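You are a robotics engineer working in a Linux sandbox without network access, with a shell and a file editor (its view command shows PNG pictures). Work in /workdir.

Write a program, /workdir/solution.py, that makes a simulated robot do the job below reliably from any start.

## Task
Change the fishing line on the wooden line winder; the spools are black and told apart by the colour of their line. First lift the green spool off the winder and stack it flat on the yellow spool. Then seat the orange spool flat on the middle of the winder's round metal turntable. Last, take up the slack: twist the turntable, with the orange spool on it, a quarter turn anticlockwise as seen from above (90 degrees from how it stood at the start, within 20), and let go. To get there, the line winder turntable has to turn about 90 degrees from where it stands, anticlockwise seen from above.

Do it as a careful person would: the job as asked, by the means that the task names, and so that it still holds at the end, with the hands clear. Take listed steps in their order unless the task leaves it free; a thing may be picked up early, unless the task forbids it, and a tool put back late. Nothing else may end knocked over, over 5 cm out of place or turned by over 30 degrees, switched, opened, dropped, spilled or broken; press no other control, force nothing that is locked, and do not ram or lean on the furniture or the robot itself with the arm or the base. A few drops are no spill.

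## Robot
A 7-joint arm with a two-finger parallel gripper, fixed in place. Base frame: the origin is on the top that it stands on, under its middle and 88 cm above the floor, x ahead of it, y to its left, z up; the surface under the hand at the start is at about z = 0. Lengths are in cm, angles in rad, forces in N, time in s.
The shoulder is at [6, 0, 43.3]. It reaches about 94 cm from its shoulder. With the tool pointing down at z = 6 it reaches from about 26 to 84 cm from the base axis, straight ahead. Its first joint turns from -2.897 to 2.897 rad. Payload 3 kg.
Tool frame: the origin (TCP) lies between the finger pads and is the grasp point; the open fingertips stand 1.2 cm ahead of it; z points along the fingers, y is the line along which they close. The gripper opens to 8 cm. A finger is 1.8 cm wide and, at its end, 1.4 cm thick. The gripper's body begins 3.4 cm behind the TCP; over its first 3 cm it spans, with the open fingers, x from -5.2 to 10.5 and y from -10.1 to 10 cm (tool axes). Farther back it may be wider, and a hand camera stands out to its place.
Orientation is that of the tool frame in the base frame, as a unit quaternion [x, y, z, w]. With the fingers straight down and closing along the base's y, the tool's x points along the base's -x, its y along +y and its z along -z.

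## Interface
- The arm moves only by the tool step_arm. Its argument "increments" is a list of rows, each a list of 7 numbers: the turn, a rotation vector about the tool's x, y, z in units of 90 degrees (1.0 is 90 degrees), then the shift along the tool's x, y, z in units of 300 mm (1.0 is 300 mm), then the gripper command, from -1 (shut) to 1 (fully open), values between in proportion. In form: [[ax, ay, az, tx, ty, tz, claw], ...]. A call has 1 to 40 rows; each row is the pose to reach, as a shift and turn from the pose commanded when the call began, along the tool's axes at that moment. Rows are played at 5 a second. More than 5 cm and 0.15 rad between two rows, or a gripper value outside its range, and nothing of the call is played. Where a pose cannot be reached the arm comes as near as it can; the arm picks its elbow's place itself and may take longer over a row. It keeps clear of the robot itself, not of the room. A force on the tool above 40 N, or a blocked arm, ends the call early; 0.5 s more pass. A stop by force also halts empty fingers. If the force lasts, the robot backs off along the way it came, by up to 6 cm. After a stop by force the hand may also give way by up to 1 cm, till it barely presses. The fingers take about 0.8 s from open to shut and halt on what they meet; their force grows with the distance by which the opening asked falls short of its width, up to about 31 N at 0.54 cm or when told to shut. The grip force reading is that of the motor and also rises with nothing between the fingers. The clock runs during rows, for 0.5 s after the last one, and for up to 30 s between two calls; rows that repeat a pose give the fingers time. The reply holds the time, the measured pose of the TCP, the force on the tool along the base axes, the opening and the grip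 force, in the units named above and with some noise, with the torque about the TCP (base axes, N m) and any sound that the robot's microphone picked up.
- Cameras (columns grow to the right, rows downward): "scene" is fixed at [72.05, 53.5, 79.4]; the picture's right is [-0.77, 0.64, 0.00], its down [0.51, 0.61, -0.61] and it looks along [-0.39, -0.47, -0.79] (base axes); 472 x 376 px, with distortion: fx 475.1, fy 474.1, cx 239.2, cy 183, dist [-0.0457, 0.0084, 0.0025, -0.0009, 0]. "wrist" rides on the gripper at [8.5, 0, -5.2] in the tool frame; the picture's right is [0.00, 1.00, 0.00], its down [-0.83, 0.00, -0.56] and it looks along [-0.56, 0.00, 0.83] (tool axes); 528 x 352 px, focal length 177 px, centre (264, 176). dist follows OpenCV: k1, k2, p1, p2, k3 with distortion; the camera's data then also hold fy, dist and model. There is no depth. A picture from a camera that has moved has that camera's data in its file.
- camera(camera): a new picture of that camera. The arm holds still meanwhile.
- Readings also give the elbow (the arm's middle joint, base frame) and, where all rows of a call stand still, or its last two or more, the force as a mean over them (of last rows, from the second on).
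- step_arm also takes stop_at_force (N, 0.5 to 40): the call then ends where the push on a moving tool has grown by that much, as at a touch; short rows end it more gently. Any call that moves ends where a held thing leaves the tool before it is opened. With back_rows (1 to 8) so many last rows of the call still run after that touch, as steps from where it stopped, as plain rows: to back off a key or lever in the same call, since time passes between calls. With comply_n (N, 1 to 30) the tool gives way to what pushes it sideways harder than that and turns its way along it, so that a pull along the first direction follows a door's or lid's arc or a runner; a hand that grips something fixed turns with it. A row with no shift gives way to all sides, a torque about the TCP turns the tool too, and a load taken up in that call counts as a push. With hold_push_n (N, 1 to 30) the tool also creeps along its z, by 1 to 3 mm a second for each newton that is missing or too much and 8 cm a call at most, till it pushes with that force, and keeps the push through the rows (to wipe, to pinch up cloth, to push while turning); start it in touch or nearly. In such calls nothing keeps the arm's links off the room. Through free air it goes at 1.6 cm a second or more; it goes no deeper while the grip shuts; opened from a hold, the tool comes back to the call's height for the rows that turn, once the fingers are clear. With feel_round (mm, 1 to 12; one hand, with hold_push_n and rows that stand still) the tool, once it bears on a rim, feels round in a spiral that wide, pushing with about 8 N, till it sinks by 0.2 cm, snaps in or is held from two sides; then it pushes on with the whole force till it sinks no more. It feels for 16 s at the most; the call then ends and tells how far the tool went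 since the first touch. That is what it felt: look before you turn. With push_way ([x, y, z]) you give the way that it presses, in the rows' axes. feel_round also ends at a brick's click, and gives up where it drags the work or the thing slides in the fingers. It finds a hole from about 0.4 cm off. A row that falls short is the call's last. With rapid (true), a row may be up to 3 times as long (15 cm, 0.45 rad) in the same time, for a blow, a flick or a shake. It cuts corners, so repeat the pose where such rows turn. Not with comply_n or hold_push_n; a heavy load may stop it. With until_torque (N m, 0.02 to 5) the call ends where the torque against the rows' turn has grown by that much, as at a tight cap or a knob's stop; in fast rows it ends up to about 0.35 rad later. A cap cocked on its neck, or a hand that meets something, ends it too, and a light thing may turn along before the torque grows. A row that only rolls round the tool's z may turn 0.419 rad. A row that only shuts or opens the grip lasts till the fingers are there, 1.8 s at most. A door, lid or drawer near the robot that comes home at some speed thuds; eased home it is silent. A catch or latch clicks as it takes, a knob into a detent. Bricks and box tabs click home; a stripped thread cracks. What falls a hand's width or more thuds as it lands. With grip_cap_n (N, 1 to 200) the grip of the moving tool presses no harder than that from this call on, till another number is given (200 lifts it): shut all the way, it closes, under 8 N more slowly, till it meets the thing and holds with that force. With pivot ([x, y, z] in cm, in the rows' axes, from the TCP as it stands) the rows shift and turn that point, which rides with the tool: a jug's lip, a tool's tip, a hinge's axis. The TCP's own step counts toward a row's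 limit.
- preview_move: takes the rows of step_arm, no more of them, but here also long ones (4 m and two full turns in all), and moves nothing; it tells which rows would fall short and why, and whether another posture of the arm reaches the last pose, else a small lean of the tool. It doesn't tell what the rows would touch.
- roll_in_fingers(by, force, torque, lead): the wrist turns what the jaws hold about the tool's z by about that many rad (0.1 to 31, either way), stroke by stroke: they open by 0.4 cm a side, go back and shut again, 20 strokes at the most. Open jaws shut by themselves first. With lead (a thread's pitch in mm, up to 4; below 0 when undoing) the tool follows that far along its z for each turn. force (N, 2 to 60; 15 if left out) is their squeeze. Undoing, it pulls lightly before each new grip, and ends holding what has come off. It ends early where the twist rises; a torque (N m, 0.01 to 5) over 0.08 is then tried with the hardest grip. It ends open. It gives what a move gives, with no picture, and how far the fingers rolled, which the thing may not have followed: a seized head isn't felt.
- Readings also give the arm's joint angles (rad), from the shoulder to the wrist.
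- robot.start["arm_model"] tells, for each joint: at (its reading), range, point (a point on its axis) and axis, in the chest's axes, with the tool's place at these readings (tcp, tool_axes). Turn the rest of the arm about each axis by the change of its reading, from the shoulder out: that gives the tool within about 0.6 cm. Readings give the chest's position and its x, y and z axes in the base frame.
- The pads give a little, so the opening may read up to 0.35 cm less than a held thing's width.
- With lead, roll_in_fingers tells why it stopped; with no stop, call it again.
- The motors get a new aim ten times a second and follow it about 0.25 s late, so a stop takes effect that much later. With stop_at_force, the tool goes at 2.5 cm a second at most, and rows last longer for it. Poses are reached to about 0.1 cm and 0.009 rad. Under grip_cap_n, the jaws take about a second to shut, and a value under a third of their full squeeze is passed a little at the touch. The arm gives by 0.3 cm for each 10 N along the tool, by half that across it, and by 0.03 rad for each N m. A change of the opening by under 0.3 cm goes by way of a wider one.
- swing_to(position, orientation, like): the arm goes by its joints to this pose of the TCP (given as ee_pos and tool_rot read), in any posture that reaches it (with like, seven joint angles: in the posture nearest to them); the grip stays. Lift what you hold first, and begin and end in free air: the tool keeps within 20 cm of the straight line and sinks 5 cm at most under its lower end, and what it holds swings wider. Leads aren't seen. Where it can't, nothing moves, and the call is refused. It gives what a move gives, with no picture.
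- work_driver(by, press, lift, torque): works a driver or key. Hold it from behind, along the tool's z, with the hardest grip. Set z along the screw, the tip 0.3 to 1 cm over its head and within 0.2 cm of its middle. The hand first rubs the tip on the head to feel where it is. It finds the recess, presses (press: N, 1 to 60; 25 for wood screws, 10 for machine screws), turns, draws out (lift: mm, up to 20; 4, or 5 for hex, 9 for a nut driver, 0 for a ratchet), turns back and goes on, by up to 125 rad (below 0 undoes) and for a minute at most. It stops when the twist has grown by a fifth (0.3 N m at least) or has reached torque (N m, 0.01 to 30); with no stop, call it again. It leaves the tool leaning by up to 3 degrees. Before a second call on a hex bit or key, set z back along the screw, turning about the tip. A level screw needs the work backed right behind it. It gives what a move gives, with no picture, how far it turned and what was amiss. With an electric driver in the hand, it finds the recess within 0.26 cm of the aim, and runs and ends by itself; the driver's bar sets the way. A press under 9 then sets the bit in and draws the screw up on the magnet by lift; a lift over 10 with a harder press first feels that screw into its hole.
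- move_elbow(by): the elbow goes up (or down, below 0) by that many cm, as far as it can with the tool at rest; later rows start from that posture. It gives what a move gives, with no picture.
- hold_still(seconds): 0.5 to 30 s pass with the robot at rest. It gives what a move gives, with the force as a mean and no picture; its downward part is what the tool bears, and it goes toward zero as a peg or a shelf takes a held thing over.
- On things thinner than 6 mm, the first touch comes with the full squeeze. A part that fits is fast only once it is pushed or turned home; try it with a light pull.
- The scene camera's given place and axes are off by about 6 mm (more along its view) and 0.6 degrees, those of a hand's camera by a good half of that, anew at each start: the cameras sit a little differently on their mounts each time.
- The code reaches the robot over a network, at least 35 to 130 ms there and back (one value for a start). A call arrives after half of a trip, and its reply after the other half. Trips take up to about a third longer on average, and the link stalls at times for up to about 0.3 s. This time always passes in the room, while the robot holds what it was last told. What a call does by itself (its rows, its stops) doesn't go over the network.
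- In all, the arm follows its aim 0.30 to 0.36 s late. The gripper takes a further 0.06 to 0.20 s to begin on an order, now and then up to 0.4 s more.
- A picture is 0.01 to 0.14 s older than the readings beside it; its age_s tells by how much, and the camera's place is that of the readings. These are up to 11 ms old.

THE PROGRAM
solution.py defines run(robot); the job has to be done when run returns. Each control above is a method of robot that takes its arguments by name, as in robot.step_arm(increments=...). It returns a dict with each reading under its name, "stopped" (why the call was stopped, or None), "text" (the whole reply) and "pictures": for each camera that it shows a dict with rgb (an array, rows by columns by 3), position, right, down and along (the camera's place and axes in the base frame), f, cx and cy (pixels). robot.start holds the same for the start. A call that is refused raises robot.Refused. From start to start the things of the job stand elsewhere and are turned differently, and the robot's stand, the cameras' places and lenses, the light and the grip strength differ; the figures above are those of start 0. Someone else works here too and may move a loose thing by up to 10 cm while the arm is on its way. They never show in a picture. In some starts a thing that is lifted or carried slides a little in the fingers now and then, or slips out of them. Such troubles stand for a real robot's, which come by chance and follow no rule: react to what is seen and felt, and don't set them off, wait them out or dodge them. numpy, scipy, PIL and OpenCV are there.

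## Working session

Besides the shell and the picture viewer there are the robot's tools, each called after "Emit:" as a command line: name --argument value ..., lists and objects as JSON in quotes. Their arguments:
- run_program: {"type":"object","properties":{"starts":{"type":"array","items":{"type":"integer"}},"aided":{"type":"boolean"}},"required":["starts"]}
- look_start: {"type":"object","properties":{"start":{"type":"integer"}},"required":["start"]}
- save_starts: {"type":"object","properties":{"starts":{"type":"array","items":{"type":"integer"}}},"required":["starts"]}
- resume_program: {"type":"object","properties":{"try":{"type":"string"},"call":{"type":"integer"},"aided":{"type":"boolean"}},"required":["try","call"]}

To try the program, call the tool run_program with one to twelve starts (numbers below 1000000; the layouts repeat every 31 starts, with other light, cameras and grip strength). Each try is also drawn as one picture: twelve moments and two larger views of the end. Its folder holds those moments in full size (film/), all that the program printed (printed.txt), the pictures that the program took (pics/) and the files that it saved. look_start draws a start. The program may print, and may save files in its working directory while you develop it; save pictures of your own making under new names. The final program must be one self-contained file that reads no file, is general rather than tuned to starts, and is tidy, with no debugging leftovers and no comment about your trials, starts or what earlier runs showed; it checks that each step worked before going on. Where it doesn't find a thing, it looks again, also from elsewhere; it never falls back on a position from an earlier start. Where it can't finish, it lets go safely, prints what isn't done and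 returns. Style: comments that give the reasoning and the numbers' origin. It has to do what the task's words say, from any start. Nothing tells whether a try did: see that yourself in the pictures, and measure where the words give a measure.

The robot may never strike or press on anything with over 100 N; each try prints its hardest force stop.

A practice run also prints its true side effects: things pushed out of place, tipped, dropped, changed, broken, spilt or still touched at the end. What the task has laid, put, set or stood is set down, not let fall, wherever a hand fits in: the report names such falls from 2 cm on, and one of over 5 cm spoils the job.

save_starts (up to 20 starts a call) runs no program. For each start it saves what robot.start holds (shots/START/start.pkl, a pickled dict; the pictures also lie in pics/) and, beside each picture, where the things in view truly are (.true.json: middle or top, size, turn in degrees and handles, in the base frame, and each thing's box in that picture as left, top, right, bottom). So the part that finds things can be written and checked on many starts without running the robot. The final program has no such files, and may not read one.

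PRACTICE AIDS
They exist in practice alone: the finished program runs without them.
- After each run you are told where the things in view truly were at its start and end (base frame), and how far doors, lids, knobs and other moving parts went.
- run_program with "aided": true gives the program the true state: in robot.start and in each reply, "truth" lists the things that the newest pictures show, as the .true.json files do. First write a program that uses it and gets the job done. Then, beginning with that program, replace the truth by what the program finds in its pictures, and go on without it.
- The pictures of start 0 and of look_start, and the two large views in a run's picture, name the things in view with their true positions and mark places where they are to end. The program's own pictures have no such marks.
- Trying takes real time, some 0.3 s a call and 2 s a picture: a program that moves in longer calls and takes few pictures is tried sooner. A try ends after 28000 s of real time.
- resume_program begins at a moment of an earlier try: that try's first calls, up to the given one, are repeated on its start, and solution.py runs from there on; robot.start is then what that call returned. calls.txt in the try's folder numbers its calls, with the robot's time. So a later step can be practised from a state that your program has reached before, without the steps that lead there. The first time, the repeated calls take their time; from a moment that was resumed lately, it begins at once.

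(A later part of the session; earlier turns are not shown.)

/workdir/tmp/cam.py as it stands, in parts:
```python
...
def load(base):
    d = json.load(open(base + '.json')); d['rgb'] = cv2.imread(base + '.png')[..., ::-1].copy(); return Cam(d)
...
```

View /workdir/tmp/m.png

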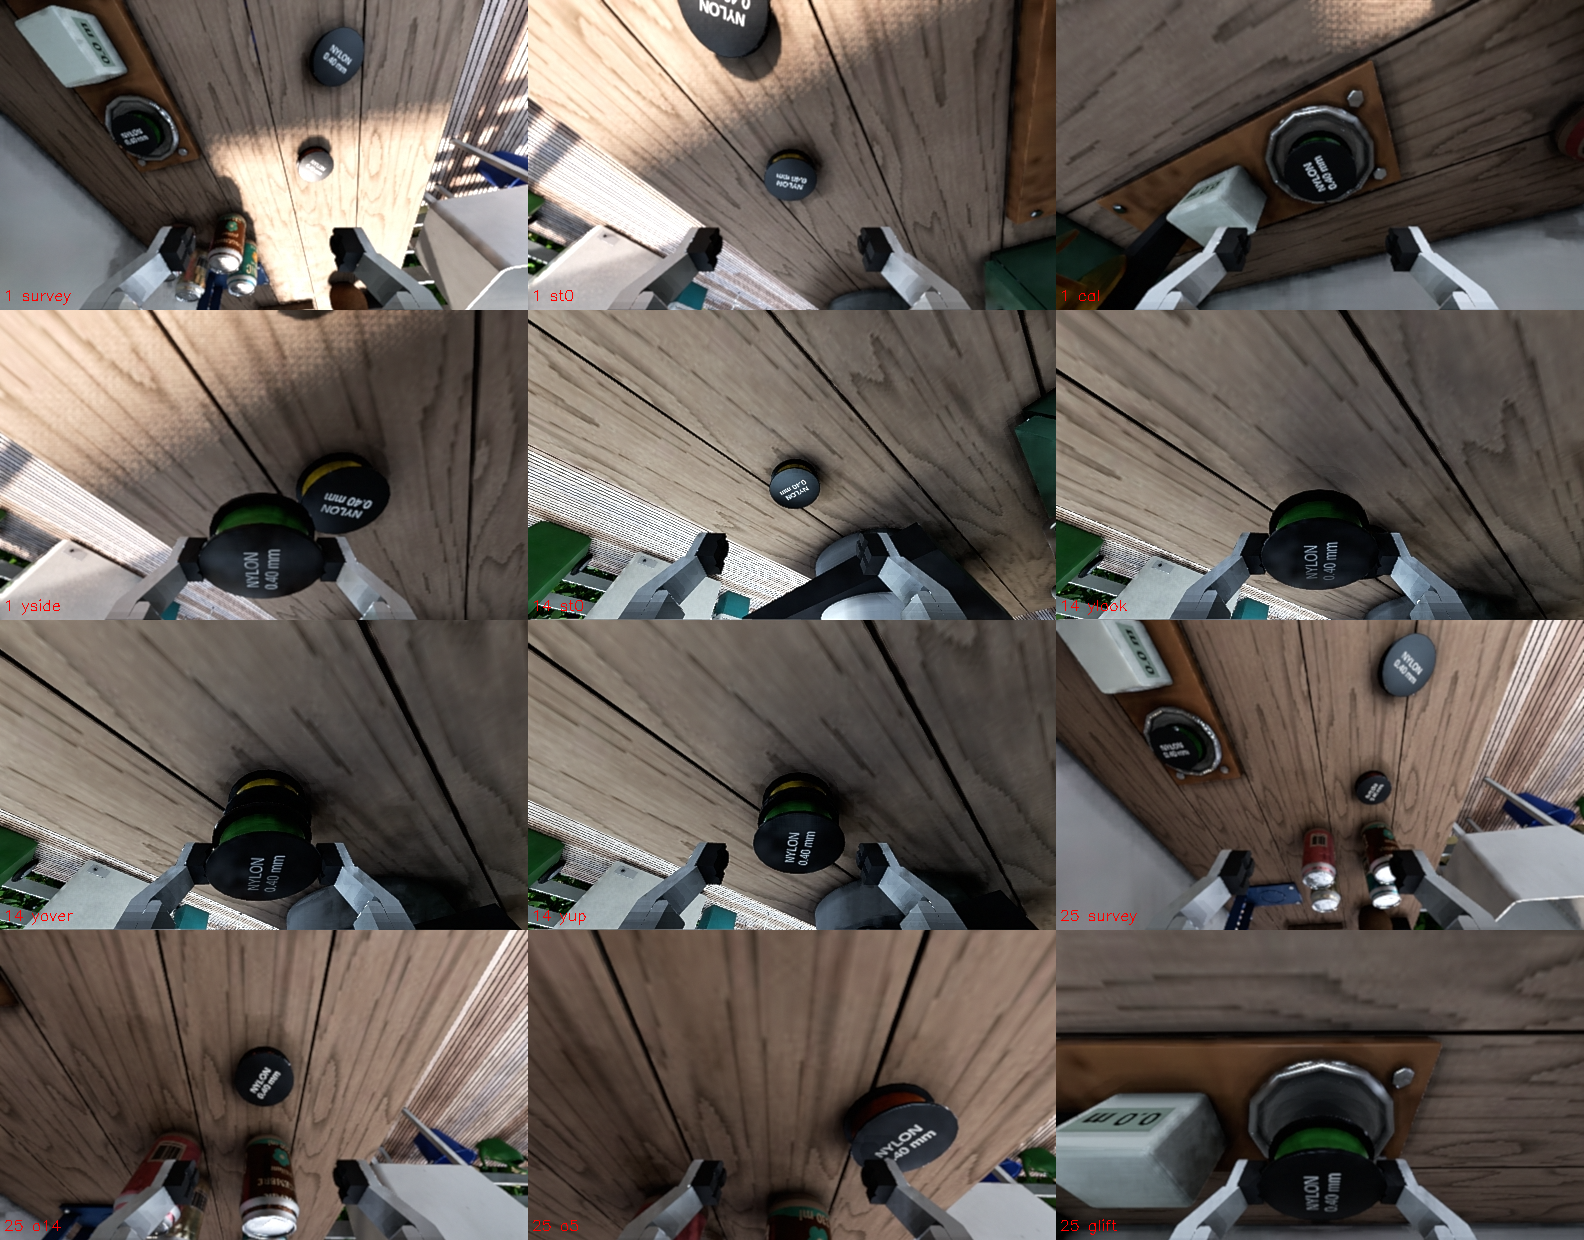

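```bash
cd /workdir; cat > src/p1_vision.py <<'E'
import cv2
import numpy as np
from scipy.ndimage import gaussian_filter1d, maximum_filter
from scipy.spatial.transform import Rotation

SPOOL_R = 3.2
SPOOL_H = 2.4
FLANGE_H = 0.3
LINE_R = 2.8
SEAT_Z = 2.3
BOARD_Z = 1.8
RIM_R = 4.75
RIM_Z = 2.8
UP = np.array([0.0, 0.0, 1.0])


def heading(angle):
    """Level unit vector(s) at the given angle(s) from the base's x axis."""
    angle = np.asarray(angle, float)
    return np.stack([np.cos(angle), np.sin(angle), np.zeros_like(angle)], -1)


def ring(count):
    return heading(np.arange(count) * 2 * np.pi / count)


def at_height(point, z):
    return np.array([point[0], point[1], z], float)


def apart(a, b):
    """Level distance between points."""
    return np.linalg.norm(np.asarray(a)[..., :2] - np.asarray(b)[..., :2], axis=-1)


def grid(centre, half, step):
    """Square level grid of points round a centre, at the centre's height."""
    ticks = np.arange(-round(half / step), round(half / step) + 1) * step
    x, y = np.meshgrid(ticks, ticks)
    return np.asarray(centre, float) + np.stack([x, y, np.zeros_like(x)], -1)


def corners(xs, ys, zs):
    return np.array([(x, y, z) for x in xs for y in ys for z in zs], float)


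class View:
    def __init__(self, picture, shift=(0.0, 0.0, 0.0)):
        self.eye = np.asarray(picture["position"], float) + shift
        left, _, right = np.linalg.svd([picture["right"], picture["down"], picture["along"]])
        self.axes = left @ right
        self.focal = np.array([picture["f"], picture.get("fy", picture["f"])])
        self.centre = np.array([picture["cx"], picture["cy"]])
        self.dist = np.asarray(picture.get("dist", np.zeros(5)), float)
        self.rgb = cv2.GaussianBlur(np.asarray(picture["rgb"], np.float32), (0, 0), 0.7)
        log = np.log(self.rgb + 12.0)
        self.tone = np.dstack([log.mean(-1), log[..., 0] - log[..., 2]])
        self.clear = np.zeros(self.rgb.shape[:2], np.uint8)
        self.clear[2:-2, 2:-2] = 1

    def project(self, points):
        q = (points - self.eye) @ self.axes.T
        depth = np.maximum(q[..., 2], 1e-3)
        x, y = np.clip(q[..., 0] / depth, -2, 2), np.clip(q[..., 1] / depth, -2, 2)
        if self.dist.any():
            k1, k2, p1, p2, k3 = self.dist
            r2 = x * x + y * y
            k = 1 + r2 * (k1 + r2 * (k2 + r2 * k3))
            x, y = (x * k + 2 * p1 * x * y + p2 * (r2 + 2 * x * x),
                    y * k + 2 * p2 * x * y + p1 * (r2 + 2 * y * y))
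        return np.stack([x, y], -1) * self.focal + self.centre

    def sample(self, points, image):
        pixel = self.project(points).astype(np.float32).reshape(-1, 2)
        padded = np.resize(pixel, (len(pixel) // 1024 + 1, 1024, 2))  # remap takes 32767 rows at most
        values = cv2.remap(image, padded, None, cv2.INTER_LINEAR, borderMode=cv2.BORDER_REPLICATE)
        return values.reshape(padded.size // 2, -1)[:len(pixel)].reshape(*points.shape[:-1], image[0, 0].size)

    def sees(self, points):
        return self.sample(points, self.clear)[..., 0] > 0

    def hide(self, points):
        hull = cv2.convexHull(np.round(self.project(points)).astype(np.int32))
        cv2.fillConvexPoly(self.clear, hull, 0)
        cv2.polylines(self.clear, [hull], True, 0, 5)

    def hide_hand(self, tcp, tool, width):
        self.hide(tcp + tool.apply(corners((0, 3.0), (-10, 10), (-3.4,))))
        self.clear[int(self.project(tcp + tool.apply((3.0, 0, -3.4)))[1]):] = 0
        for side in (-1, 1):
            inner = width / 2
            finger = np.vstack([corners((-0.9, 0.9), (inner, inner + 1.4), (1.2, -0.8)),
                                corners((-1.1, 1.1), (inner + 0.5, inner + 2.6), (-3.4,))])
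            self.hide(tcp + tool.apply(finger * (1, side, 1)))

    def hide_spool(self, top):
        rim = top + SPOOL_R * ring(24)
        self.hide(np.vstack([rim, rim - SPOOL_H * UP]))


def seen_mean(values, seen):
    return (values * seen).sum(-1) / np.maximum(seen.sum(-1), 1)


def spool_likeness(view, tops):
    tops = tops[..., None, :]
    out = ring(16)
    far = ((tops - view.eye) * out).sum(-1, keepdims=True) > 0
    inner, outer = tops + 2.65 * out, tops + 3.9 * out - np.where(far, 0, SPOOL_H) * UP
    inside, outside = view.sample(inner, view.tone), view.sample(outer, view.tone)
    on_top, beside = view.sees(inner), view.sees(outer)
    both = on_top & beside
    edge = seen_mean(np.clip((outside - inside) @ (1.0, 2.0), -0.6, 0.6), both) / 0.6
    uneven = seen_mean(np.abs(inside - np.roll(inside, 1, -2)) @ (1.0, 2.0), on_top & np.roll(on_top, 1, -1))
    label = view.sample(tops + np.vstack([0.4 * ring(4), 0.9 * ring(8), 1.4 * ring(12)]), view.tone)
    lettering = label[..., 0].mean(-1) - seen_mean(inside[..., 0], on_top)
    return np.minimum(edge - uneven, 0.3 + 2 * lettering) * (both.sum(-1) >= 9) + 0.1 * np.minimum(lettering, 1)


def spool_candidates(view, centre, half, heights, least):
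    found = []
    for z in heights:
        tops = grid(at_height(centre, z), half, 0.5)
        open_ = view.sees(tops) & (apart(tops, (0, 0)) < 88)
        score = np.zeros(open_.shape)
        score[open_] = spool_likeness(view, tops[open_])
        peaks = (score == maximum_filter(score, 9)) & (score > least)
        found += zip(score[peaks], tops[peaks])
    kept = []
    for score, top in sorted(found, key=lambda item: -item[0]):
        if all(apart(top, other) > 4.5 for _, other in kept):
            kept.append((score, top))
    return kept


def fit_outline(view, outline, centre, image, free_height, reaches=(0.8, 0.4, 0.25, 0.25), signed=False):
    centre = np.array(centre, float)
    for reach in reaches:
        points, normals = outline(centre)
        offsets = np.linspace(-1, 1, 41) * (reach + 0.1)
        probes = points[:, None] + offsets[:, None] * normals[:, None]
        seen = view.sees(probes[:, 15:26]).all(-1)
        if seen.sum() < 12:
            return centre, 0.0
        points, normals, probes = points[seen], normals[seen], probes[seen]
        slope = gaussian_filter1d(view.sample(probes, image), 0.06 / (offsets[1] - offsets[0]), axis=1, order=1, mode="nearest")
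        strength = slope[..., 0] if signed else np.linalg.norm(slope, axis=-1)
        strength = strength * view.sees(probes)
        pick = (strength * np.exp(-(offsets / (1.5 * reach)) ** 2)).argmax(-1)
        found, peak = offsets[pick], strength[np.arange(len(pick)), pick]
        weight = np.clip(peak / max(np.median(peak), 1e-6), 0, 1)
        ray = points - view.eye
        rise = -(normals * ray).sum(-1) / ray[:, 2]
        model = np.column_stack([normals[:, :2], rise * free_height])
        trust = weight
        for _ in range(8):
            step = np.linalg.solve((model.T * trust) @ model + 1e-3 * np.eye(3), (model.T * trust) @ found)
            miss = found - model @ step
            trust = weight / (1 + (miss / (0.3 * reach)) ** 2)
        centre += step
    return centre, float(np.mean(np.abs(miss) < 0.1))


def fit_spool(view, top, free_height=False, **options):
    out = ring(72)

    def outline(top):
        to_eye = view.eye - top
        facing = out @ to_eye / np.hypot(*to_eye[:2])
        lean = SPOOL_H * np.hypot(*to_eye[:2]) / to_eye[2]
        near = (out @ to_eye > SPOOL_R)
        drop = np.where(near, FLANGE_H, 0)
        upper = top + SPOOL_R * out - drop[:, None] * UP
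        foot = top + SPOOL_R * out - SPOOL_H * UP
        use_upper = ~near | (facing * lean > 1.1)
        return np.vstack([upper[use_upper], foot[near]]), np.vstack([out[use_upper], out[near]])
    return fit_outline(view, outline, top, np.sqrt(view.rgb), free_height, **options)
E
cat > tmp/lg.py <<'E'
import pickle, numpy as np
from scipy.spatial.transform import Rotation
def views(V, path, shift=np.zeros(3)):
    for l in pickle.load(open(path,'rb')):
        if l['cam']!='wrist': continue
        R=Rotation.from_quat(l['q']); v=V.View(l['pic'],R.apply(shift)); v.hide_hand(l['p'],R,l['w'])
        l['R']=R; l['sp']=[np.array(t['centre'])+[0,0,1.2] for t in l['truth'] if t['name']=='line spool']
        yield l,v
E
cat > tmp/a.py <<'E'
import sys,time; sys.path+=['tmp','src']
import p1_vision as V; from p1_vision import *; from lg import *
np.set_printoptions(precision=2,suppress=True,linewidth=200)
ims=[]
for s in (1,14):
  for l,v in views(V,f'runs/008_start{s}/log.pkl'):
    if l['tag'] in('st1','st2','tw','gshut','oshut'): continue
    out=[]
    for sc,top in spool_candidates(v,l['p'],25,(2.4,4.7),0.3):
        t=min(l['sp'],key=lambda q:apart(q,top)+.1*abs(q[2]-top[2]))
        c,q=fit_spool(v,top,True); c2,q2=fit_spool(v,at_height(top,t[2]))
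        out.append(f"{sc:.2f} z{top[2]} d{apart(t,l['p']):.0f} {l['R'].inv().apply(c-t)} {q:.2f} {l['R'].inv().apply(c2-t)[:2]} {q2:.2f}" if apart(t,top)<3 else f'FALSE {sc:.2f} {q:.2f}')
    print(s,l['tag'],' | '.join(out))
E
time python3 tmp/a.py
```

```text
1 survey 1.01 z2.4 d19 [-0.02 -0.72  1.06] 0.84 [-0.16 -0.86] 0.51 | 0.91 z2.4 d13 [ 0.24 -0.04  0.11] 0.86 [ 0.24 -0.07] 0.83 | 0.46 z2.4 d12 [-0.33  0.19  1.1 ] 0.90 [ 0.18 -0.18] 0.62 | FALSE 0.33 0.62
1 survey 0.91 z4.7 d19 [ 2.86  0.31 -1.43] 0.64 [1.63 0.06] 0.53 | 0.88 z2.4 d13 [ 0.31 -0.18  0.42] 0.98 [ 0.32 -0.1 ] 0.98 | 0.55 z2.4 d12 [0.29 0.02 0.6 ] 0.89 [ 0.31 -0.14] 0.69 | FALSE 0.33 0.54
1 st0 0.92 z2.4 d4 [-0.19 -0.25  0.56] 0.85 [ 0.13 -0.31] 0.62 | 0.63 z2.4 d12 [-1.8   0.38  3.11] 0.89 [-1.73  0.52] 0.54 | FALSE 0.42 0.73
1 st0 0.48 z2.4 d12 [ 0.18 -0.3  -1.57] 0.97 [ 0.17 -0.06] 0.85 | FALSE 0.34 0.54 | 0.31 z2.4 d4 [-0.14 -0.05  0.56] 0.95 [ 0.14 -0.09] 0.62 | FALSE 0.31 0.55
1 cal 0.96 z4.7 d0 [ 0.02 -0.24  0.6 ] 0.80 [ 0.46 -0.31] 0.43 | FALSE 0.50 0.59 | FALSE 0.49 0.58 | FALSE 0.35 0.60 | FALSE 0.35 0.58 | FALSE 0.32 0.64
1 cal 0.94 z4.7 d0 [ 0.01 -0.18  0.45] 0.82 [ 0.59 -0.14] 0.46 | FALSE 0.47 0.60 | FALSE 0.46 0.57 | FALSE 0.44 0.67 | FALSE 0.41 0.71 | FALSE 0.38 0.64 | FALSE 0.38 0.67 | FALSE 0.35 0.62 | FALSE 0.34 0.58 | FALSE 0.33 0.57 | FALSE 0.32 0.59 | FALSE 0.32 0.56
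1 cal 0.89 z4.7 d0 [-0.01 -0.1   0.56] 0.87 [ 0.31 -0.  ] 0.44 | FALSE 0.30 0.74 | FALSE 0.30 0.59
1 cal 0.95 z4.7 d0 [ 0.08 -0.19  0.55] 0.74 [ 0.27 -0.2 ] 0.54 | FALSE 0.39 0.54 | FALSE 0.36 0.66
1 g7 0.98 z4.7 d0 [ 0.02 -0.19  0.41] 0.86 [ 0.43 -0.37] 0.47 | FALSE 0.59 0.62 | FALSE 0.49 0.58 | FALSE 0.34 0.61 | FALSE 0.34 0.61 | FALSE 0.31 0.59
1 gopen 0.92 z4.7 d0 [ 0.01 -0.18  0.32] 0.87 [ 0.23 -0.22] 0.60 | FALSE 0.34 0.59 | FALSE 0.32 0.58 | FALSE 0.31 0.60
1 glift FALSE 0.54 0.54 | FALSE 0.40 0.65 | FALSE 0.37 0.65 | 0.35 z2.4 d0 [-1.88 -0.71  4.92] 0.63 [-1.3  -0.97] 0.48
1 ylook 0.76 z2.4 d8 [ 0.06 -0.2   0.33] 0.90 [ 0.12 -0.09] 0.64 | FALSE 0.35 0.56 | 0.33 z2.4 d0 [-2.02 -0.45  4.98] 0.52 [-2.04 -0.33] 0.51 | FALSE 0.33 0.50
1 yside 0.53 z2.4 d6 [-0.13 -0.02  0.49] 0.82 [ 0.04 -0.27] 0.66 | 0.41 z2.4 d0 [-1.55  0.26  4.21] 0.46 [-1.72  1.12] 0.45 | FALSE 0.31 0.57
1 yover 0.45 z2.4 d0 [ 0.34 -0.22 -0.59] 0.69 [ 0.05 -0.22] 0.70
1 ydown 0.64 z4.7 d0 [ 0.02 -0.28  0.19] 0.76 [ 0.48 -0.25] 0.60
1 yopen 0.63 z4.7 d0 [-0.17 -0.21  0.27] 0.72 [ 0.37 -0.36] 0.44
1 yup 0.70 z4.7 d1 [-0.12 -0.21  0.31] 0.72 [ 0.37 -0.25] 0.54
1 yup 0.80 z4.7 d5 [ 0.85 -0.44 -0.32] 0.65 [ 0.53 -0.37] 0.54 | 0.76 z2.4 d12 [-1.86  0.55  3.03] 0.88 [-1.44  0.55] 0.48 | FALSE 0.33 0.61 | FALSE 0.31 0.48
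1 o14 0.54 z2.4 d0 [ 0.03 -0.06  0.5 ] 0.91 [ 0.17 -0.08] 0.70 | FALSE 0.35 0.48 | FALSE 0.33 0.62 | FALSE 0.32 0.62
1 o9 0.50 z2.4 d0 [ 0.   -0.05  0.35] 0.79 [ 0.12 -0.06] 0.65 | FALSE 0.42 0.55 | FALSE 0.36 0.71 | FALSE 0.31 0.42
1 o5 FALSE 0.56 0.51 | FALSE 0.41 0.45 | FALSE 0.39 0.56 | FALSE 0.38 0.63 | 0.36 z2.4 d0 [ 0.02 -0.05  0.29] 0.79 [ 0.16 -0.06] 0.59
1 olift FALSE 0.51 0.59 | FALSE 0.50 0.41 | FALSE 0.47 0.51 | FALSE 0.41 0.55 | FALSE 0.33 0.66 | FALSE 0.31 0.51
1 tside FALSE 0.44 0.53 | FALSE 0.37 0.79 | FALSE 0.35 0.71 | FALSE 0.35 0.70
1 tover FALSE 0.70 0.52 | FALSE 0.59 0.64 | FALSE 0.41 0.72 | FALSE 0.37 0.64 | FALSE 0.33 0.69 | FALSE 0.30 0.56
1 twopen 0.75 z4.7 d0 [ 0.01 -0.06  0.31] 0.88 [ 0.27 -0.11] 0.64 | FALSE 0.43 0.56 | FALSE 0.43 0.66 | FALSE 0.38 0.49 | FALSE 0.35 0.62
1 end 0.95 z2.4 d0 [ 0.04 -0.07  0.64] 0.79 [ 0.23 -0.05] 0.64 | FALSE 0.34 0.60 | FALSE 0.30 0.53
1 end 0.88 z4.7 d7 [ 0.12 -0.24 -0.5 ] 0.65 [ 0.09 -0.15] 0.58 | FALSE 0.38 0.54 | FALSE 0.31 0.69
14 survey 0.91 z2.4 d18 [-0.79 -0.48  1.8 ] 0.77 [-1.21 -0.58] 0.55 | 0.88 z2.4 d10 [-0.28  0.06  1.37] 0.90 [ 0.32 -0.19] 0.46 | FALSE 0.34 0.58
14 survey 0.94 z2.4 d18 [-0.77  0.27  1.69] 0.82 [-1.16  0.32] 0.54 | 0.93 z2.4 d10 [-0.11  0.13  1.18] 1.00 [-0.   -0.17] 0.53 | 0.88 z2.4 d22 [ 0.01 -0.46  1.33] 0.72 [-0.02  0.58] 0.46
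14 st0 0.82 z2.4 d4 [-0.4   0.11  1.29] 0.82 [0.76 0.12] 0.58 | FALSE 0.57 0.43 | FALSE 0.43 0.56 | FALSE 0.42 0.53 | FALSE 0.39 0.68 | FALSE 0.38 0.60 | FALSE 0.35 0.56 | FALSE 0.35 0.60 | FALSE 0.34 0.58
14 st0 0.98 z2.4 d21 [-0.47 -0.54  1.28] 0.83 [-1.34 -1.49] 0.59 | 0.77 z2.4 d4 [-0.3  -0.06  1.17] 0.91 [ 0.73 -0.2 ] 0.53 | FALSE 0.39 0.60 | FALSE 0.39 0.62 | FALSE 0.33 0.43 | FALSE 0.32 0.57
14 cal 0.94 z2.4 d0 [-0.3  -0.02  1.05] 0.80 [ 0.04 -0.04] 0.57 | FALSE 0.36 0.55 | FALSE 0.33 0.53 | FALSE 0.33 0.68 | FALSE 0.32 0.44 | FALSE 0.30 0.65
14 cal 0.84 z4.7 d0 [-0.29 -0.06  0.92] 0.82 [0.63 0.29] 0.54 | FALSE 0.41 0.48 | FALSE 0.40 0.57 | FALSE 0.35 0.52 | FALSE 0.34 0.64 | FALSE 0.33 0.55 | FALSE 0.31 0.51 | FALSE 0.31 0.59
14 cal 0.89 z2.4 d19 [-0.07  0.29  0.91] 0.69 [-0.01 -0.38] 0.70 | 0.85 z2.4 d0 [-0.19 -0.05  0.98] 0.78 [-0.42  0.02] 0.51 | FALSE 0.36 0.60 | FALSE 0.35 0.56 | FALSE 0.32 0.51
14 cal 0.94 z2.4 d0 [-0.21 -0.04  0.99] 0.79 [-0.33 -0.23] 0.40 | FALSE 0.61 0.48 | FALSE 0.39 0.56 | FALSE 0.33 0.57
14 g7 0.91 z4.7 d0 [-0.31 -0.06  0.93] 0.85 [ 0.79 -0.49] 0.62 | FALSE 0.44 0.53 | FALSE 0.42 0.65 | FALSE 0.40 0.56 | FALSE 0.35 0.52 | FALSE 0.34 0.60 | FALSE 0.31 0.67
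14 gopen FALSE 0.54 0.66 | 0.49 z4.7 d0 [ 2.13 -0.6  -0.37] 0.62 [ 1.81 -0.46] 0.44
14 glift FALSE 0.59 0.44 | FALSE 0.41 0.51 | FALSE 0.36 0.55
14 ylook FALSE 0.50 0.48 | FALSE 0.47 0.64 | FALSE 0.42 0.51 | 0.40 z2.4 d0 [-2.51 -0.25  5.93] 0.53 [-0.83  0.01] 0.55 | FALSE 0.33 0.59 | FALSE 0.32 0.60
14 yside FALSE 0.69 0.59 | 0.63 z2.4 d6 [-0.3   0.26  0.97] 0.90 [ 0.53 -0.64] 0.60 | FALSE 0.44 0.59 | 0.41 z2.4 d0 [-1.74  0.27  5.2 ] 0.47 [-1.59  0.37] 0.31 | FALSE 0.39 0.65 | FALSE 0.37 0.55 | FALSE 0.37 0.51 | FALSE 0.32 0.59
14 yover FALSE 0.63 0.46 | 0.50 z4.7 d0 [-0.34 -0.14  0.8 ] 0.68 [-0.83 -0.03] 0.50 | FALSE 0.47 0.56 | FALSE 0.31 0.49
14 ydown 0.74 z4.7 d0 [ 1.5  -0.23 -2.64] 0.64 [ 1.14 -0.07] 0.41 | FALSE 0.52 0.53 | FALSE 0.45 0.51 | FALSE 0.33 0.63
14 yopen 0.66 z4.7 d0 [0.14 0.1  0.62] 0.69 [1.23 0.52] 0.56 | FALSE 0.64 0.64 | FALSE 0.33 0.42
14 yup FALSE 0.59 0.73 | 0.53 z4.7 d1 [0.09 0.12 0.65] 0.69 [1.04 0.34] 0.58 | FALSE 0.49 0.68 | FALSE 0.34 0.57 | FALSE 0.31 0.48 | FALSE 0.30 0.42
14 yup 0.80 z4.7 d5 [ 2.29 -0.17 -0.98] 0.53 [1.83 0.01] 0.50 | FALSE 0.66 0.57 | FALSE 0.65 0.54 | FALSE 0.46 0.49 | FALSE 0.40 0.52 | FALSE 0.35 0.53 | FALSE 0.35 0.63 | FALSE 0.33 0.55 | FALSE 0.33 0.55
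14 o14 0.85 z2.4 d0 [-0.19 -0.05  1.09] 0.90 [ 0.62 -0.13] 0.48 | FALSE 0.53 0.63 | FALSE 0.38 0.51 | FALSE 0.37 0.53
14 o9 0.86 z2.4 d0 [-0.18 -0.06  0.95] 0.88 [ 0.76 -0.04] 0.48 | FALSE 0.74 0.64 | FALSE 0.34 0.65
14 o5 0.80 z2.4 d0 [-0.23 -0.04  0.88] 0.87 [ 0.16 -0.01] 0.52 | FALSE 0.67 0.63 | FALSE 0.60 0.61
14 olift 0.84 z2.4 d1 [-0.22 -0.03  0.9 ] 0.81 [ 0.13 -0.06] 0.63 | FALSE 0.66 0.56 | FALSE 0.48 0.52 | FALSE 0.46 0.56
14 tside FALSE 0.43 0.67
14 tover FALSE 0.47 0.62 | FALSE 0.44 0.57 | FALSE 0.37 0.51 | FALSE 0.35 0.53
real	0m6.354s
user	0m5.646s
sys	0m0.607s
```

```bash
cd /workdir; python3 - <<'E'
s=open('src/p1_vision.py').read()
s=s[:s.index('def fit_outline')]
s=s.replace("np.minimum(edge - uneven, 0.3 + 2 * lettering)","np.minimum(edge - uneven, 0.1 + 2 * lettering)")
s=s.replace("        self.clear = np.zeros","        self.root = np.sqrt(self.rgb)\n        self.clear = np.zeros")
s+='''def edge_support(view, points, normals, gap, image, floor):
    tangents = np.cross(UP, normals)

    def change(way):
        return np.linalg.norm(view.sample(points + gap * way, image) - view.sample(points - gap * way, image), axis=-1)
    across, along = change(normals), change(tangents)
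    seen = view.sees(points)
    support = seen_mean((across - along) / (across + along + floor), seen)
    return support * np.minimum(seen.mean(-1) / 0.35, 1)


def fit_outline(view, outline, normals, centre, slack, rise, image, floor):
    ray = (view.eye - centre) / (view.eye - centre)[2]
    pixel = np.linalg.norm(view.eye - centre) / view.focal[0]
    step, lifts = 0.2, np.arange(-rise, rise + 0.01, 0.3)
    for _ in range(3):
        tries = (grid(centre, slack, step).reshape(-1, 1, 3) + lifts[:, None] * ray).reshape(-1, 3)
        support = edge_support(view, tries[:, None] + outline, normals, max(step, 1.2 * pixel), image, floor)
        centre = tries[support.argmax()]
        slack, step, lifts = step, step / 3, np.linspace(-2, 2, 7) * step if rise else lifts
    return centre, support.max()


def spool_outline(view, top):
    out = ring(72)
    to_eye = view.eye - top
    near = out @ to_eye > SPOOL_R
    lean = (out @ to_eye - SPOOL_R) / to_eye[2]
    upper = EDGE_R * out - np.where(near, FLANGE_H, 0)[:, None] * UP
    foot = EDGE_R * out - SPOOL_H * UP
    use = ~near | (lean > 0.3)
    return np.vstack([upper[use], foot[near]]), np.vstack([out[use], out[near]])


def fit_spool(view, top, slack=0.8, rise=1.2):
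    return fit_outline(view, *spool_outline(view, top), top, slack, rise, view.root, 1.5)
'''
s=s.replace("LINE_R = 2.8","LINE_R = 2.8\nEDGE_R = 3.17")
open('src/p1_vision.py','w').write(s)
E
cat > tmp/a.py <<'E'
import sys,time; sys.path+=['tmp','src']
import p1_vision as V; from p1_vision import *; from lg import *
np.set_printoptions(precision=2,suppress=True,linewidth=200)
F=[]
for s in (1,14):
  for l,v in views(V,f'runs/008_start{s}/log.pkl'):
    if l['tag'] in('st1','st2','tw','gshut','oshut','glift','olift','tside','tover','ylook'): continue
    out=[]
    for sc,top in spool_candidates(v,l['p'],25,(2.4,4.7),0.25):
        t=min(l['sp'],key=lambda q:apart(q,top)+.1*abs(q[2]-top[2]))
        c,q=fit_spool(v,top,rise=3)
        if apart(t,top)<3: out.append(f"{sc:.2f} d{apart(t,l['p']):.0f} {l['R'].inv().apply(c-t)} {q:.2f}")
        else: F.append((sc,q))
    print(s,l['tag'],' | '.join(out))
F=np.array(F); print(len(F),F[(-F[:,0]).argsort()[:5]].tolist(),F[:,1].max())
E
time python3 tmp/a.py
```

```text
1 survey 1.01 d19 [-0.27 -1.21  1.75] 0.47 | 0.91 d13 [ 0.19 -0.06  0.56] 0.50 | 0.46 d12 [-0.04  0.07  0.66] 0.50
1 survey 0.91 d19 [-1.04 -0.47  1.64] 0.46 | 0.88 d13 [ 0.22 -0.14  0.31] 0.52 | 0.55 d12 [ 0.32 -0.31 -0.  ] 0.48
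1 st0 0.92 d4 [-0.3  -0.21  0.77] 0.48 | 0.63 d12 [ 0.11 -0.29  0.61] 0.58
1 st0 0.48 d12 [ 0.06 -0.3  -0.87] 0.42 | 0.31 d4 [-0.12 -0.03  0.52] 0.52
1 cal 0.96 d0 [ 0.21 -0.24  0.47] 0.54
1 cal 0.94 d0 [-0.02 -0.22  0.48] 0.51
1 cal 0.89 d0 [ 0.09 -0.13  0.47] 0.54
1 cal 0.95 d0 [ 2.99 -0.16 -3.39] 0.55
1 g7 0.98 d0 [ 0.03 -0.19  0.42] 0.48
1 gopen 0.92 d0 [ 0.04 -0.17  0.3 ] 0.45
1 yside 0.53 d6 [-0.05 -0.09  0.34] 0.52 | 0.34 d0 [-1.91 -0.43  4.84] 0.18
1 yover 0.38 d0 [ 0.22 -0.25 -0.38] 0.30
1 ydown 0.64 d0 [-0.24 -0.23  0.28] 0.48
1 yopen 0.63 d0 [-0.24 -0.2   0.27] 0.48
1 yup 0.70 d1 [-0.2  -0.2   0.31] 0.52
1 yup 0.80 d5 [-0.44 -0.14  0.66] 0.47 | 0.76 d12 [-1.86  0.55  2.83] 0.50
1 o14 0.54 d0 [ 0.17 -0.04  0.27] 0.51
1 o9 0.50 d0 [ 0.01 -0.07  0.31] 0.49
1 o5 0.36 d0 [ 0.08 -0.1   0.21] 0.46
1 twopen 0.71 d0 [-0.02 -0.08  0.3 ] 0.51
1 end 0.95 d0 [ 0.21 -0.07  0.58] 0.52
1 end 0.88 d7 [ 0.09 -0.13 -0.48] 0.52
14 survey 0.91 d18 [-1.55 -0.8   2.71] 0.45 | 0.88 d10 [-0.45  0.07  1.58] 0.58
14 survey 0.94 d18 [-1.15  0.42  2.04] 0.46 | 0.93 d10 [-0.12  0.11  1.21] 0.66 | 0.88 d22 [ 0.01 -0.72  1.73] 0.65
14 st0 0.82 d4 [-0.5   0.11  1.38] 0.66
14 st0 0.98 d21 [-0.71 -0.81  1.52] 0.58 | 0.77 d4 [-0.43 -0.09  1.24] 0.58
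14 cal 0.94 d0 [-0.14  0.01  0.96] 0.52
14 cal 0.84 d0 [-0.31 -0.08  0.91] 0.52
14 cal 0.85 d0 [-0.31 -0.07  1.1 ] 0.46 | 0.85 d19 [-0.1   0.37  0.94] 0.55
14 cal 0.94 d0 [-0.15 -0.02  1.01] 0.51
14 g7 0.91 d0 [-0.26 -0.07  0.89] 0.52
14 gopen 0.31 d0 [-0.37 -0.02  0.87] 0.49
14 yside 0.63 d6 [-0.26  0.26  0.93] 0.55 | 0.41 d0 [-5.53 -0.48  8.11] 0.20
14 yover 0.50 d0 [-0.67 -0.09  0.95] 0.38
14 ydown 0.74 d0 [ 0.26 -0.16 -2.08] 0.38
14 yopen 0.66 d0 [-0.41  0.12  0.82] 0.48
14 yup 0.53 d1 [-0.41  0.11  0.91] 0.50
14 yup 0.80 d5 [-0.75  0.23  1.29] 0.52
14 o14 0.85 d0 [-0.18 -0.07  1.03] 0.61
14 o9 0.86 d0 [-0.21 -0.06  0.95] 0.61
14 o5 0.80 d0 [-0.21 -0.06  0.85] 0.53
146 [[0.7293526242176691, 0.4223050689697266], [0.6933730022981762, 0.20543533563613892], [0.6732110895123674, 0.36026055135844665], [0.6622013689743148, 0.1817418011752042], [0.6360836035330536, 0.17366114202535377]] 0.5325144344998389
real	0m19.093s
user	0m15.173s
sys	0m4.392s
```

```bash
cd /workdir; cat > tmp/a.py <<'E'
import sys,time; sys.path+=['tmp','src']
import p1_vision as V; from p1_vision import *; from lg import *
ims=[];F=[]
for s in (1,14,25,35):
  for l,v in views(V,f'runs/008_start{s}/log.pkl'):
    if (s,l['tag']) in((14,'o5'),(1,'o5'),(14,'gopen'),(1,'yopen')):
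        t=min(l['sp'],key=lambda q:apart(q,l['p'])-.1*q[2]); c,q=fit_spool(v,t)
        K=4; px=v.project(c-UP).astype(int)-[60,60]; im=cv2.resize(((l['pic']['rgb'][px[1]:px[1]+120,px[0]:px[0]+120]/255.)**.6*255).astype(np.uint8),None,fx=K,fy=K,interpolation=cv2.INTER_CUBIC)
        for r,dz,col in((3.2,0,(255,0,0)),(3.2,.3,(0,255,255)),(2.8,2.1,(255,255,0)),(3.2,2.4,(255,0,255))):
            for p in (v.project(c+r*ring(24)-dz*UP)-px+.5)*K-.5: cv2.circle(im,tuple(np.round(p).astype(int)),1,col,-1)
        ims.append(im)
    if s in(1,14):
      for sc,top in spool_candidates(v,l['p'],25,(2.4,4.7),0.5):
        t=min(l['sp'],key=lambda q:apart(q,top))
        if apart(t,top)>3 and 'shut' not in l['tag']:
            im=l['pic']['rgb'].copy()
            cv2.polylines(im,[np.round(v.project(top+3.2*ring(24))).astype(np.int32)],True,(255,0,0)); F.append((sc,cv2.resize(im,(320,213))))
F.sort(key=lambda x:-x[0])
cv2.imwrite('tmp/m.png',np.vstack([np.hstack(ims),np.hstack([f[1] for f in F[:6]])])[...,::-1])
E
python3 tmp/a.py
```

```text
(no output)
```

View /workdir/tmp/m.png

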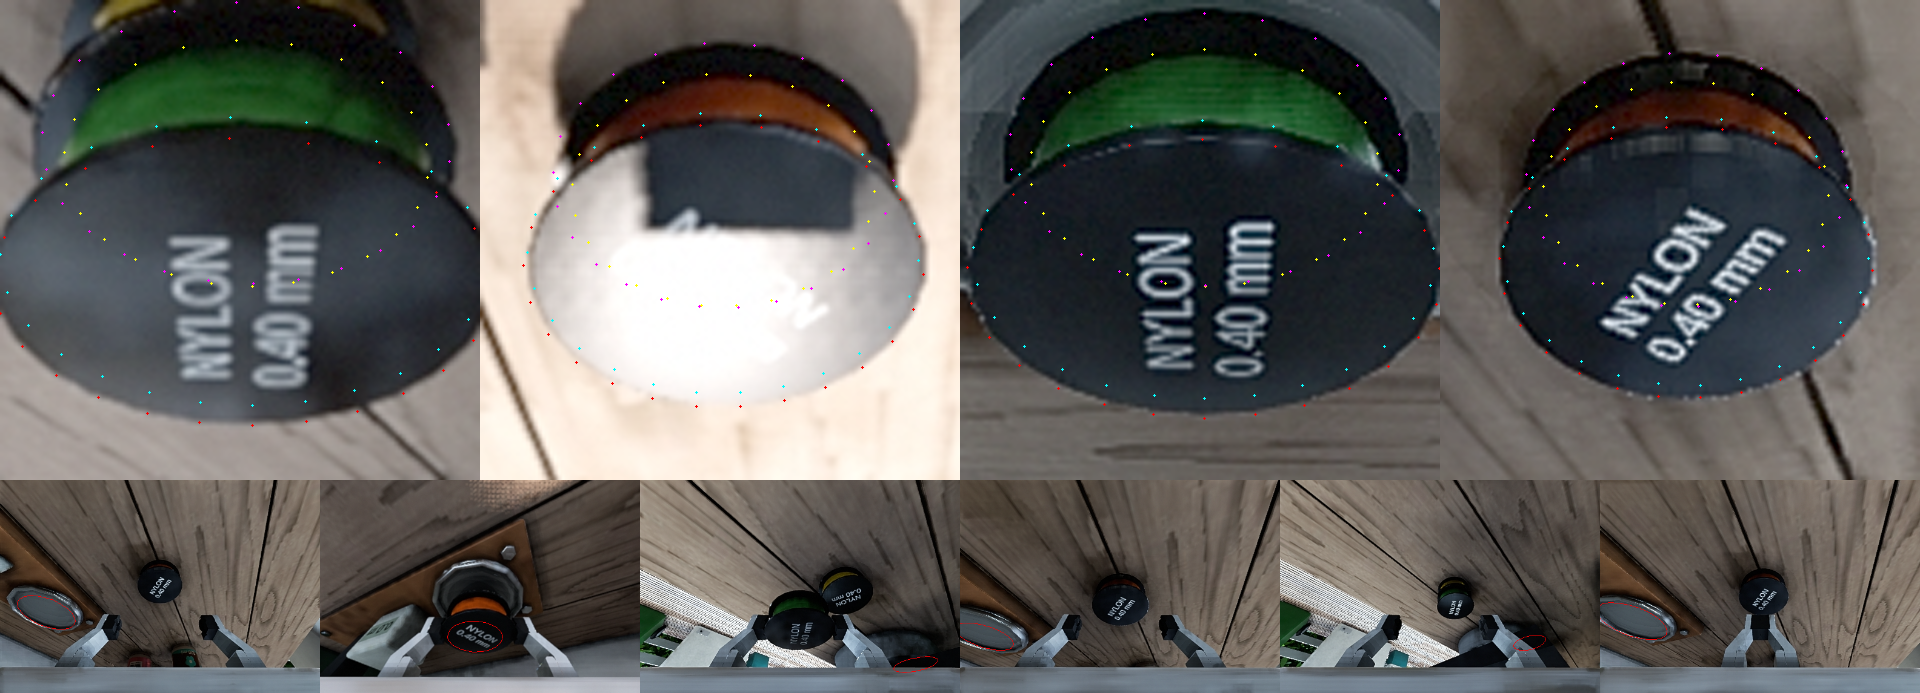

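```bash
cd /workdir; python3 - <<'E'
s=open('src/p1_vision.py').read()
s=s[:s.index('def edge_support')]
s=s.replace("LINE_R = 2.8\nEDGE_R = 3.17","LINE_R = 2.7")
s+='''def edge_support(view, points, normals, gap, image, floor):
    def change(way):
        return np.linalg.norm(view.sample(points + gap * way, image) - view.sample(points - gap * way, image), axis=-1)
    across, along = change(normals), change(np.cross(UP, normals))
    seen = view.sees(points)
    support = seen_mean((across - along) / (across + along + floor), seen)
    return support * np.minimum(seen.mean(-1) / 0.35, 1)


def best_fit(view, score, centre, slack, rise):
    ray = (view.eye - centre) / (view.eye - centre)[2]
    pixel = np.linalg.norm(view.eye - centre) / view.focal[0]
    step, lifts = 0.2, np.arange(-rise, rise + 0.01, 0.3)
    for _ in range(3):
        tries = (grid(centre, slack, step).reshape(-1, 1, 3) + lifts[:, None] * ray).reshape(-1, 1, 3)
        scores = score(tries, max(0.75 * step, 1.2 * pixel))
        centre = tries[scores.argmax(), 0]
        slack, step, lifts = step, step / 3, np.linspace(-2, 2, 7) * step if rise else lifts
    return centre, scores.max()


def side_view(view, top, out):
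    to_eye = view.eye - top
    return (out @ to_eye - SPOOL_R) / to_eye[2]


def fit_spool(view, top, slack=0.8, rise=0.9):
    out = ring(60)
    lean = side_view(view, top, out)
    far, near, open_ = lean < 0, lean > 0, lean > 0.35
    arcs = [(far, SPOOL_R, 0), (open_, SPOOL_R, FLANGE_H), (open_, LINE_R, SPOOL_H - FLANGE_H), (near, SPOOL_R, SPOOL_H)]
    outline = np.vstack([radius * out[part] - drop * UP for part, radius, drop in arcs])
    normals = np.vstack([out[part] for part, _, _ in arcs])

    def score(tops, gap):
        face = tops + 2.65 * ring(20)
        tone, seen = view.sample(face, view.tone), view.sees(face)
        steps = np.minimum(np.abs(tone - np.roll(tone, 1, -2)) @ (1.0, 2.0), 0.5)
        uneven = seen_mean(steps, seen & np.roll(seen, 1, -1))
        return edge_support(view, tops + outline, normals, gap, view.root, 1.5) - 0.5 * uneven
    return best_fit(view, score, top, slack, rise)


def line_colour(view, top):
    out = ring(90)
    lean = side_view(view, top, out)
    out, lean = out[lean > 0.38], lean[lean > 0.38, None]
    hidden = FLANGE_H + (SPOOL_R - LINE_R) / lean
    line = top + LINE_R * out - (hidden + SPOOL_H - FLANGE_H) / 2 * UP
    flange = top + 3.05 * out - (SPOOL_H - FLANGE_H) * UP
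    seen = view.sees(line) & view.sees(flange)
    if seen.sum() < 5:
        return None
    return np.median(view.sample(line[seen], view.rgb), 0), np.median(view.sample(flange[seen], view.rgb), 0)


def mount_shift(sightings, height):
    rows, values = [], []
    for view, tool, top in sightings:
        ray = (top - view.eye) / (top - view.eye)[2]
        flatten = np.column_stack([np.eye(2), -ray[:2]])
        rows.append(np.hstack([np.eye(2), -flatten @ tool.as_matrix()]))
        values.append(flatten @ (top - height * UP))
    rows, values = np.vstack(rows), np.concatenate(values)
    solution = np.linalg.lstsq(rows, values, rcond=None)[0]
    return solution[2:], np.abs(rows @ solution - values).max()
'''
open('src/p1_vision.py','w').write(s)
E
cat >> tmp/lg.py <<'E'
def calib(V,path):
    S=[]
    for l,v in views(V,path):
        if l['tag']=='cal':
            t=min(l['sp'],key=lambda q:V.apart(q,l['p'])); c,q=V.fit_spool(v,t,1.0,1.2); S.append((v,l['R'],c))
    return V.mount_shift(S,4.7),[round(s[2][2],2) for s in S]
E
cat > tmp/a.py <<'E'
import sys,time,colorsys; sys.path+=['tmp','src']
import p1_vision as V; from p1_vision import *; from lg import *
np.set_printoptions(precision=2,suppress=True,linewidth=200)
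F=[]
def col(v,c):
    r=line_colour(v,c)
    if r is None: return '-'
    h,s_,val=colorsys.rgb_to_hsv(*r[0]); return f'h{h*360:.0f} s{s_:.2f} v{val:.0f}/{r[1].max():.0f}'
for s in (1,14,25,35):
  (e,res),zs=calib(V,f'runs/008_start{s}/log.pkl'); print('CAL',s,e,res,zs)
  if s>14: continue
  for l,v in views(V,f'runs/008_start{s}/log.pkl',e):
    if l['tag'] in('st1','st2','tw','gshut','oshut','glift','olift','tside','tover','ylook','yside','yover','o9'): continue
    out=[]
    for sc,top in spool_candidates(v,l['p'],25,(2.4,4.7),0.25)[:6]:
        t=min(l['sp'],key=lambda q:apart(q,top)+.1*abs(q[2]-top[2]))
        ray=(v.eye-top)/(v.eye-top)[2]
        c,q=max((fit_spool(v,top+(z-top[2])*ray) for z in (2.4,4.5)),key=lambda x:x[1])
        if apart(t,top)<3: out.append(f"{sc:.2f} d{apart(t,l['p']):.0f} {l['R'].inv().apply(c-t)} {q:.2f} {col(v,c)}")
        elif q>.25: F.append((round(sc,2),round(float(q),2),col(v,c)))
    print(s,l['tag'],' | '.join(out))
print(F)
E
time python3 tmp/a.py
```

```text
CAL 1 [-0.38  0.2   0.01] 0.034330430436963155 [np.float64(4.1), np.float64(4.19), np.float64(4.16), np.float64(4.01)]
1 survey 0.97 d19 [-0.6  -0.9   1.62] 0.45 h125 s0.73 v25/2 | 0.94 d13 [-0.18  0.2   0.68] 0.45 - | 0.47 d12 [-0.45  0.31  0.76] 0.44 h9 s0.76 v40/11
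1 survey 0.88 d13 [-0.08  0.06  0.36] 0.42 - | 0.87 d19 [-1.49 -0.35  1.79] 0.41 h125 s0.76 v36/6 | 0.57 d12 [-0.04 -0.03  0.08] 0.40 -
1 st0 0.93 d4 [-0.65  0.    0.78] 0.42 h43 s0.79 v52/2 | 0.79 d12 [-0.23 -0.05  0.51] 0.51 -
1 st0 0.43 d12 [-0.29 -0.22 -1.47] 0.34 - | 0.25 d4 [ 0.68  0.22 -0.4 ] 0.20 h10 s0.33 v4/41
1 cal 0.99 d0 [-0.29 -0.01  0.62] 0.49 h126 s0.67 v24/3
1 cal 0.98 d0 [-0.44 -0.    0.54] 0.44 h125 s0.85 v35/2
1 cal 0.93 d0 [-0.35  0.12  0.54] 0.48 h127 s0.71 v13/2
1 cal 0.96 d0 [-0.28  0.02  0.67] 0.44 -
1 g7 0.98 d0 [-0.42 -0.    0.5 ] 0.42 h125 s0.88 v30/1
1 gopen 0.91 d0 [-0.44  0.05  0.37] 0.40 h124 s0.81 v40/2
1 ydown 0.63 d0 [-0.71 -0.03  0.34] 0.31 h120 s0.81 v35/1
1 yopen 0.61 d0 [-0.7  -0.01  0.34] 0.33 h122 s0.80 v32/1
1 yup 0.77 d1 [-0.66  0.02  0.38] 0.42 h121 s0.83 v32/1
1 yup 0.83 d5 [-1.12  0.11  0.96] 0.41 h121 s0.76 v42/2 | 0.53 d12 [-0.15 -0.06  0.43] 0.43 -
1 o14 0.48 d0 [-0.29  0.15  0.43] 0.41 -
1 o5 0.32 d0 [-0.33  0.14  0.26] 0.40 h10 s0.96 v44/2
1 twopen 0.82 d0 [-0.43  0.14  0.32] 0.39 h14 s0.97 v44/1
1 end 0.92 d0 [-0.35  0.13  0.87] 0.45 h6 s0.84 v20/2
1 end 0.91 d7 [-0.27  0.02 -0.14] 0.44 -
CAL 14 [-0.18 -0.   -0.42] 0.02275277735458303 [np.float64(3.5), np.float64(3.71), np.float64(3.59), np.float64(3.46)]
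14 survey 0.95 d18 [-1.4  -0.52  1.87] 0.34 h126 s0.78 v23/3 | 0.87 d10 [-0.68  0.14  1.35] 0.45 h14 s0.72 v39/29
14 survey 0.98 d18 [-1.15  0.47  1.5 ] 0.42 h126 s0.80 v27/3 | 0.91 d10 [-0.34  0.17  1.08] 0.60 - | 0.87 d22 [-0.14 -0.81  1.39] 0.58 h51 s0.82 v50/2
14 st0 0.82 d4 [-0.71  0.12  1.04] 0.56 h49 s0.72 v41/1
14 st0 0.95 d21 [-0.87 -0.83  1.04] 0.49 h126 s0.81 v33/2 | 0.83 d4 [-0.62 -0.09  0.94] 0.51 h13 s0.85 v39/6
14 cal 0.96 d0 [-0.59 -0.04  0.8 ] 0.53 h135 s0.64 v40/2
14 cal 0.96 d0 [-0.59 -0.02  0.63] 0.44 h127 s0.88 v20/2
14 cal 0.92 d19 [-0.29  0.56  0.68] 0.48 h7 s0.91 v18/1 | 0.85 d0 [-0.42 -0.07  0.67] 0.39 h124 s0.55 v9/9
14 cal 0.94 d0 [-0.54 -0.05  0.84] 0.45 -
14 g7 0.93 d0 [-0.62 -0.07  0.62] 0.47 h126 s0.87 v32/3
14 gopen 0.81 d0 [-0.6  -0.05  0.5 ] 0.44 h126 s0.88 v29/1
14 ydown 0.71 d0 [-0.97 -0.13  0.67] 0.21 h124 s0.84 v35/1
14 yopen 0.65 d0 [-0.72  0.1   0.51] 0.33 h124 s0.87 v30/1
14 yup 0.77 d1 [-0.67  0.12  0.56] 0.35 h123 s0.84 v29/1
14 yup 0.70 d5 [-1.04  0.18  1.01] 0.39 h124 s0.84 v27/1
14 o14 0.88 d0 [-0.37 -0.1   0.73] 0.54 -
14 o5 0.86 d0 [-0.52 -0.05  0.55] 0.43 h8 s0.93 v20/2
CAL 25 [-0.51 -0.02  0.35] 0.0781393118055238 [np.float64(4.18), np.float64(4.28), np.float64(4.01), np.float64(4.01)]
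CAL 35 [ 0.14  0.29 -0.03] 0.04301400232922603 [np.float64(4.31), np.float64(4.44), np.float64(4.74), np.float64(4.27)]
[(np.float64(0.38), 0.4, 'h14 s0.97 v43/1'), (np.float64(0.51), 0.37, 'h206 s0.14 v130/29'), (np.float64(0.49), 0.25, 'h206 s0.09 v52/57')]
real	0m12.671s
user	0m12.195s
sys	0m0.485s
```

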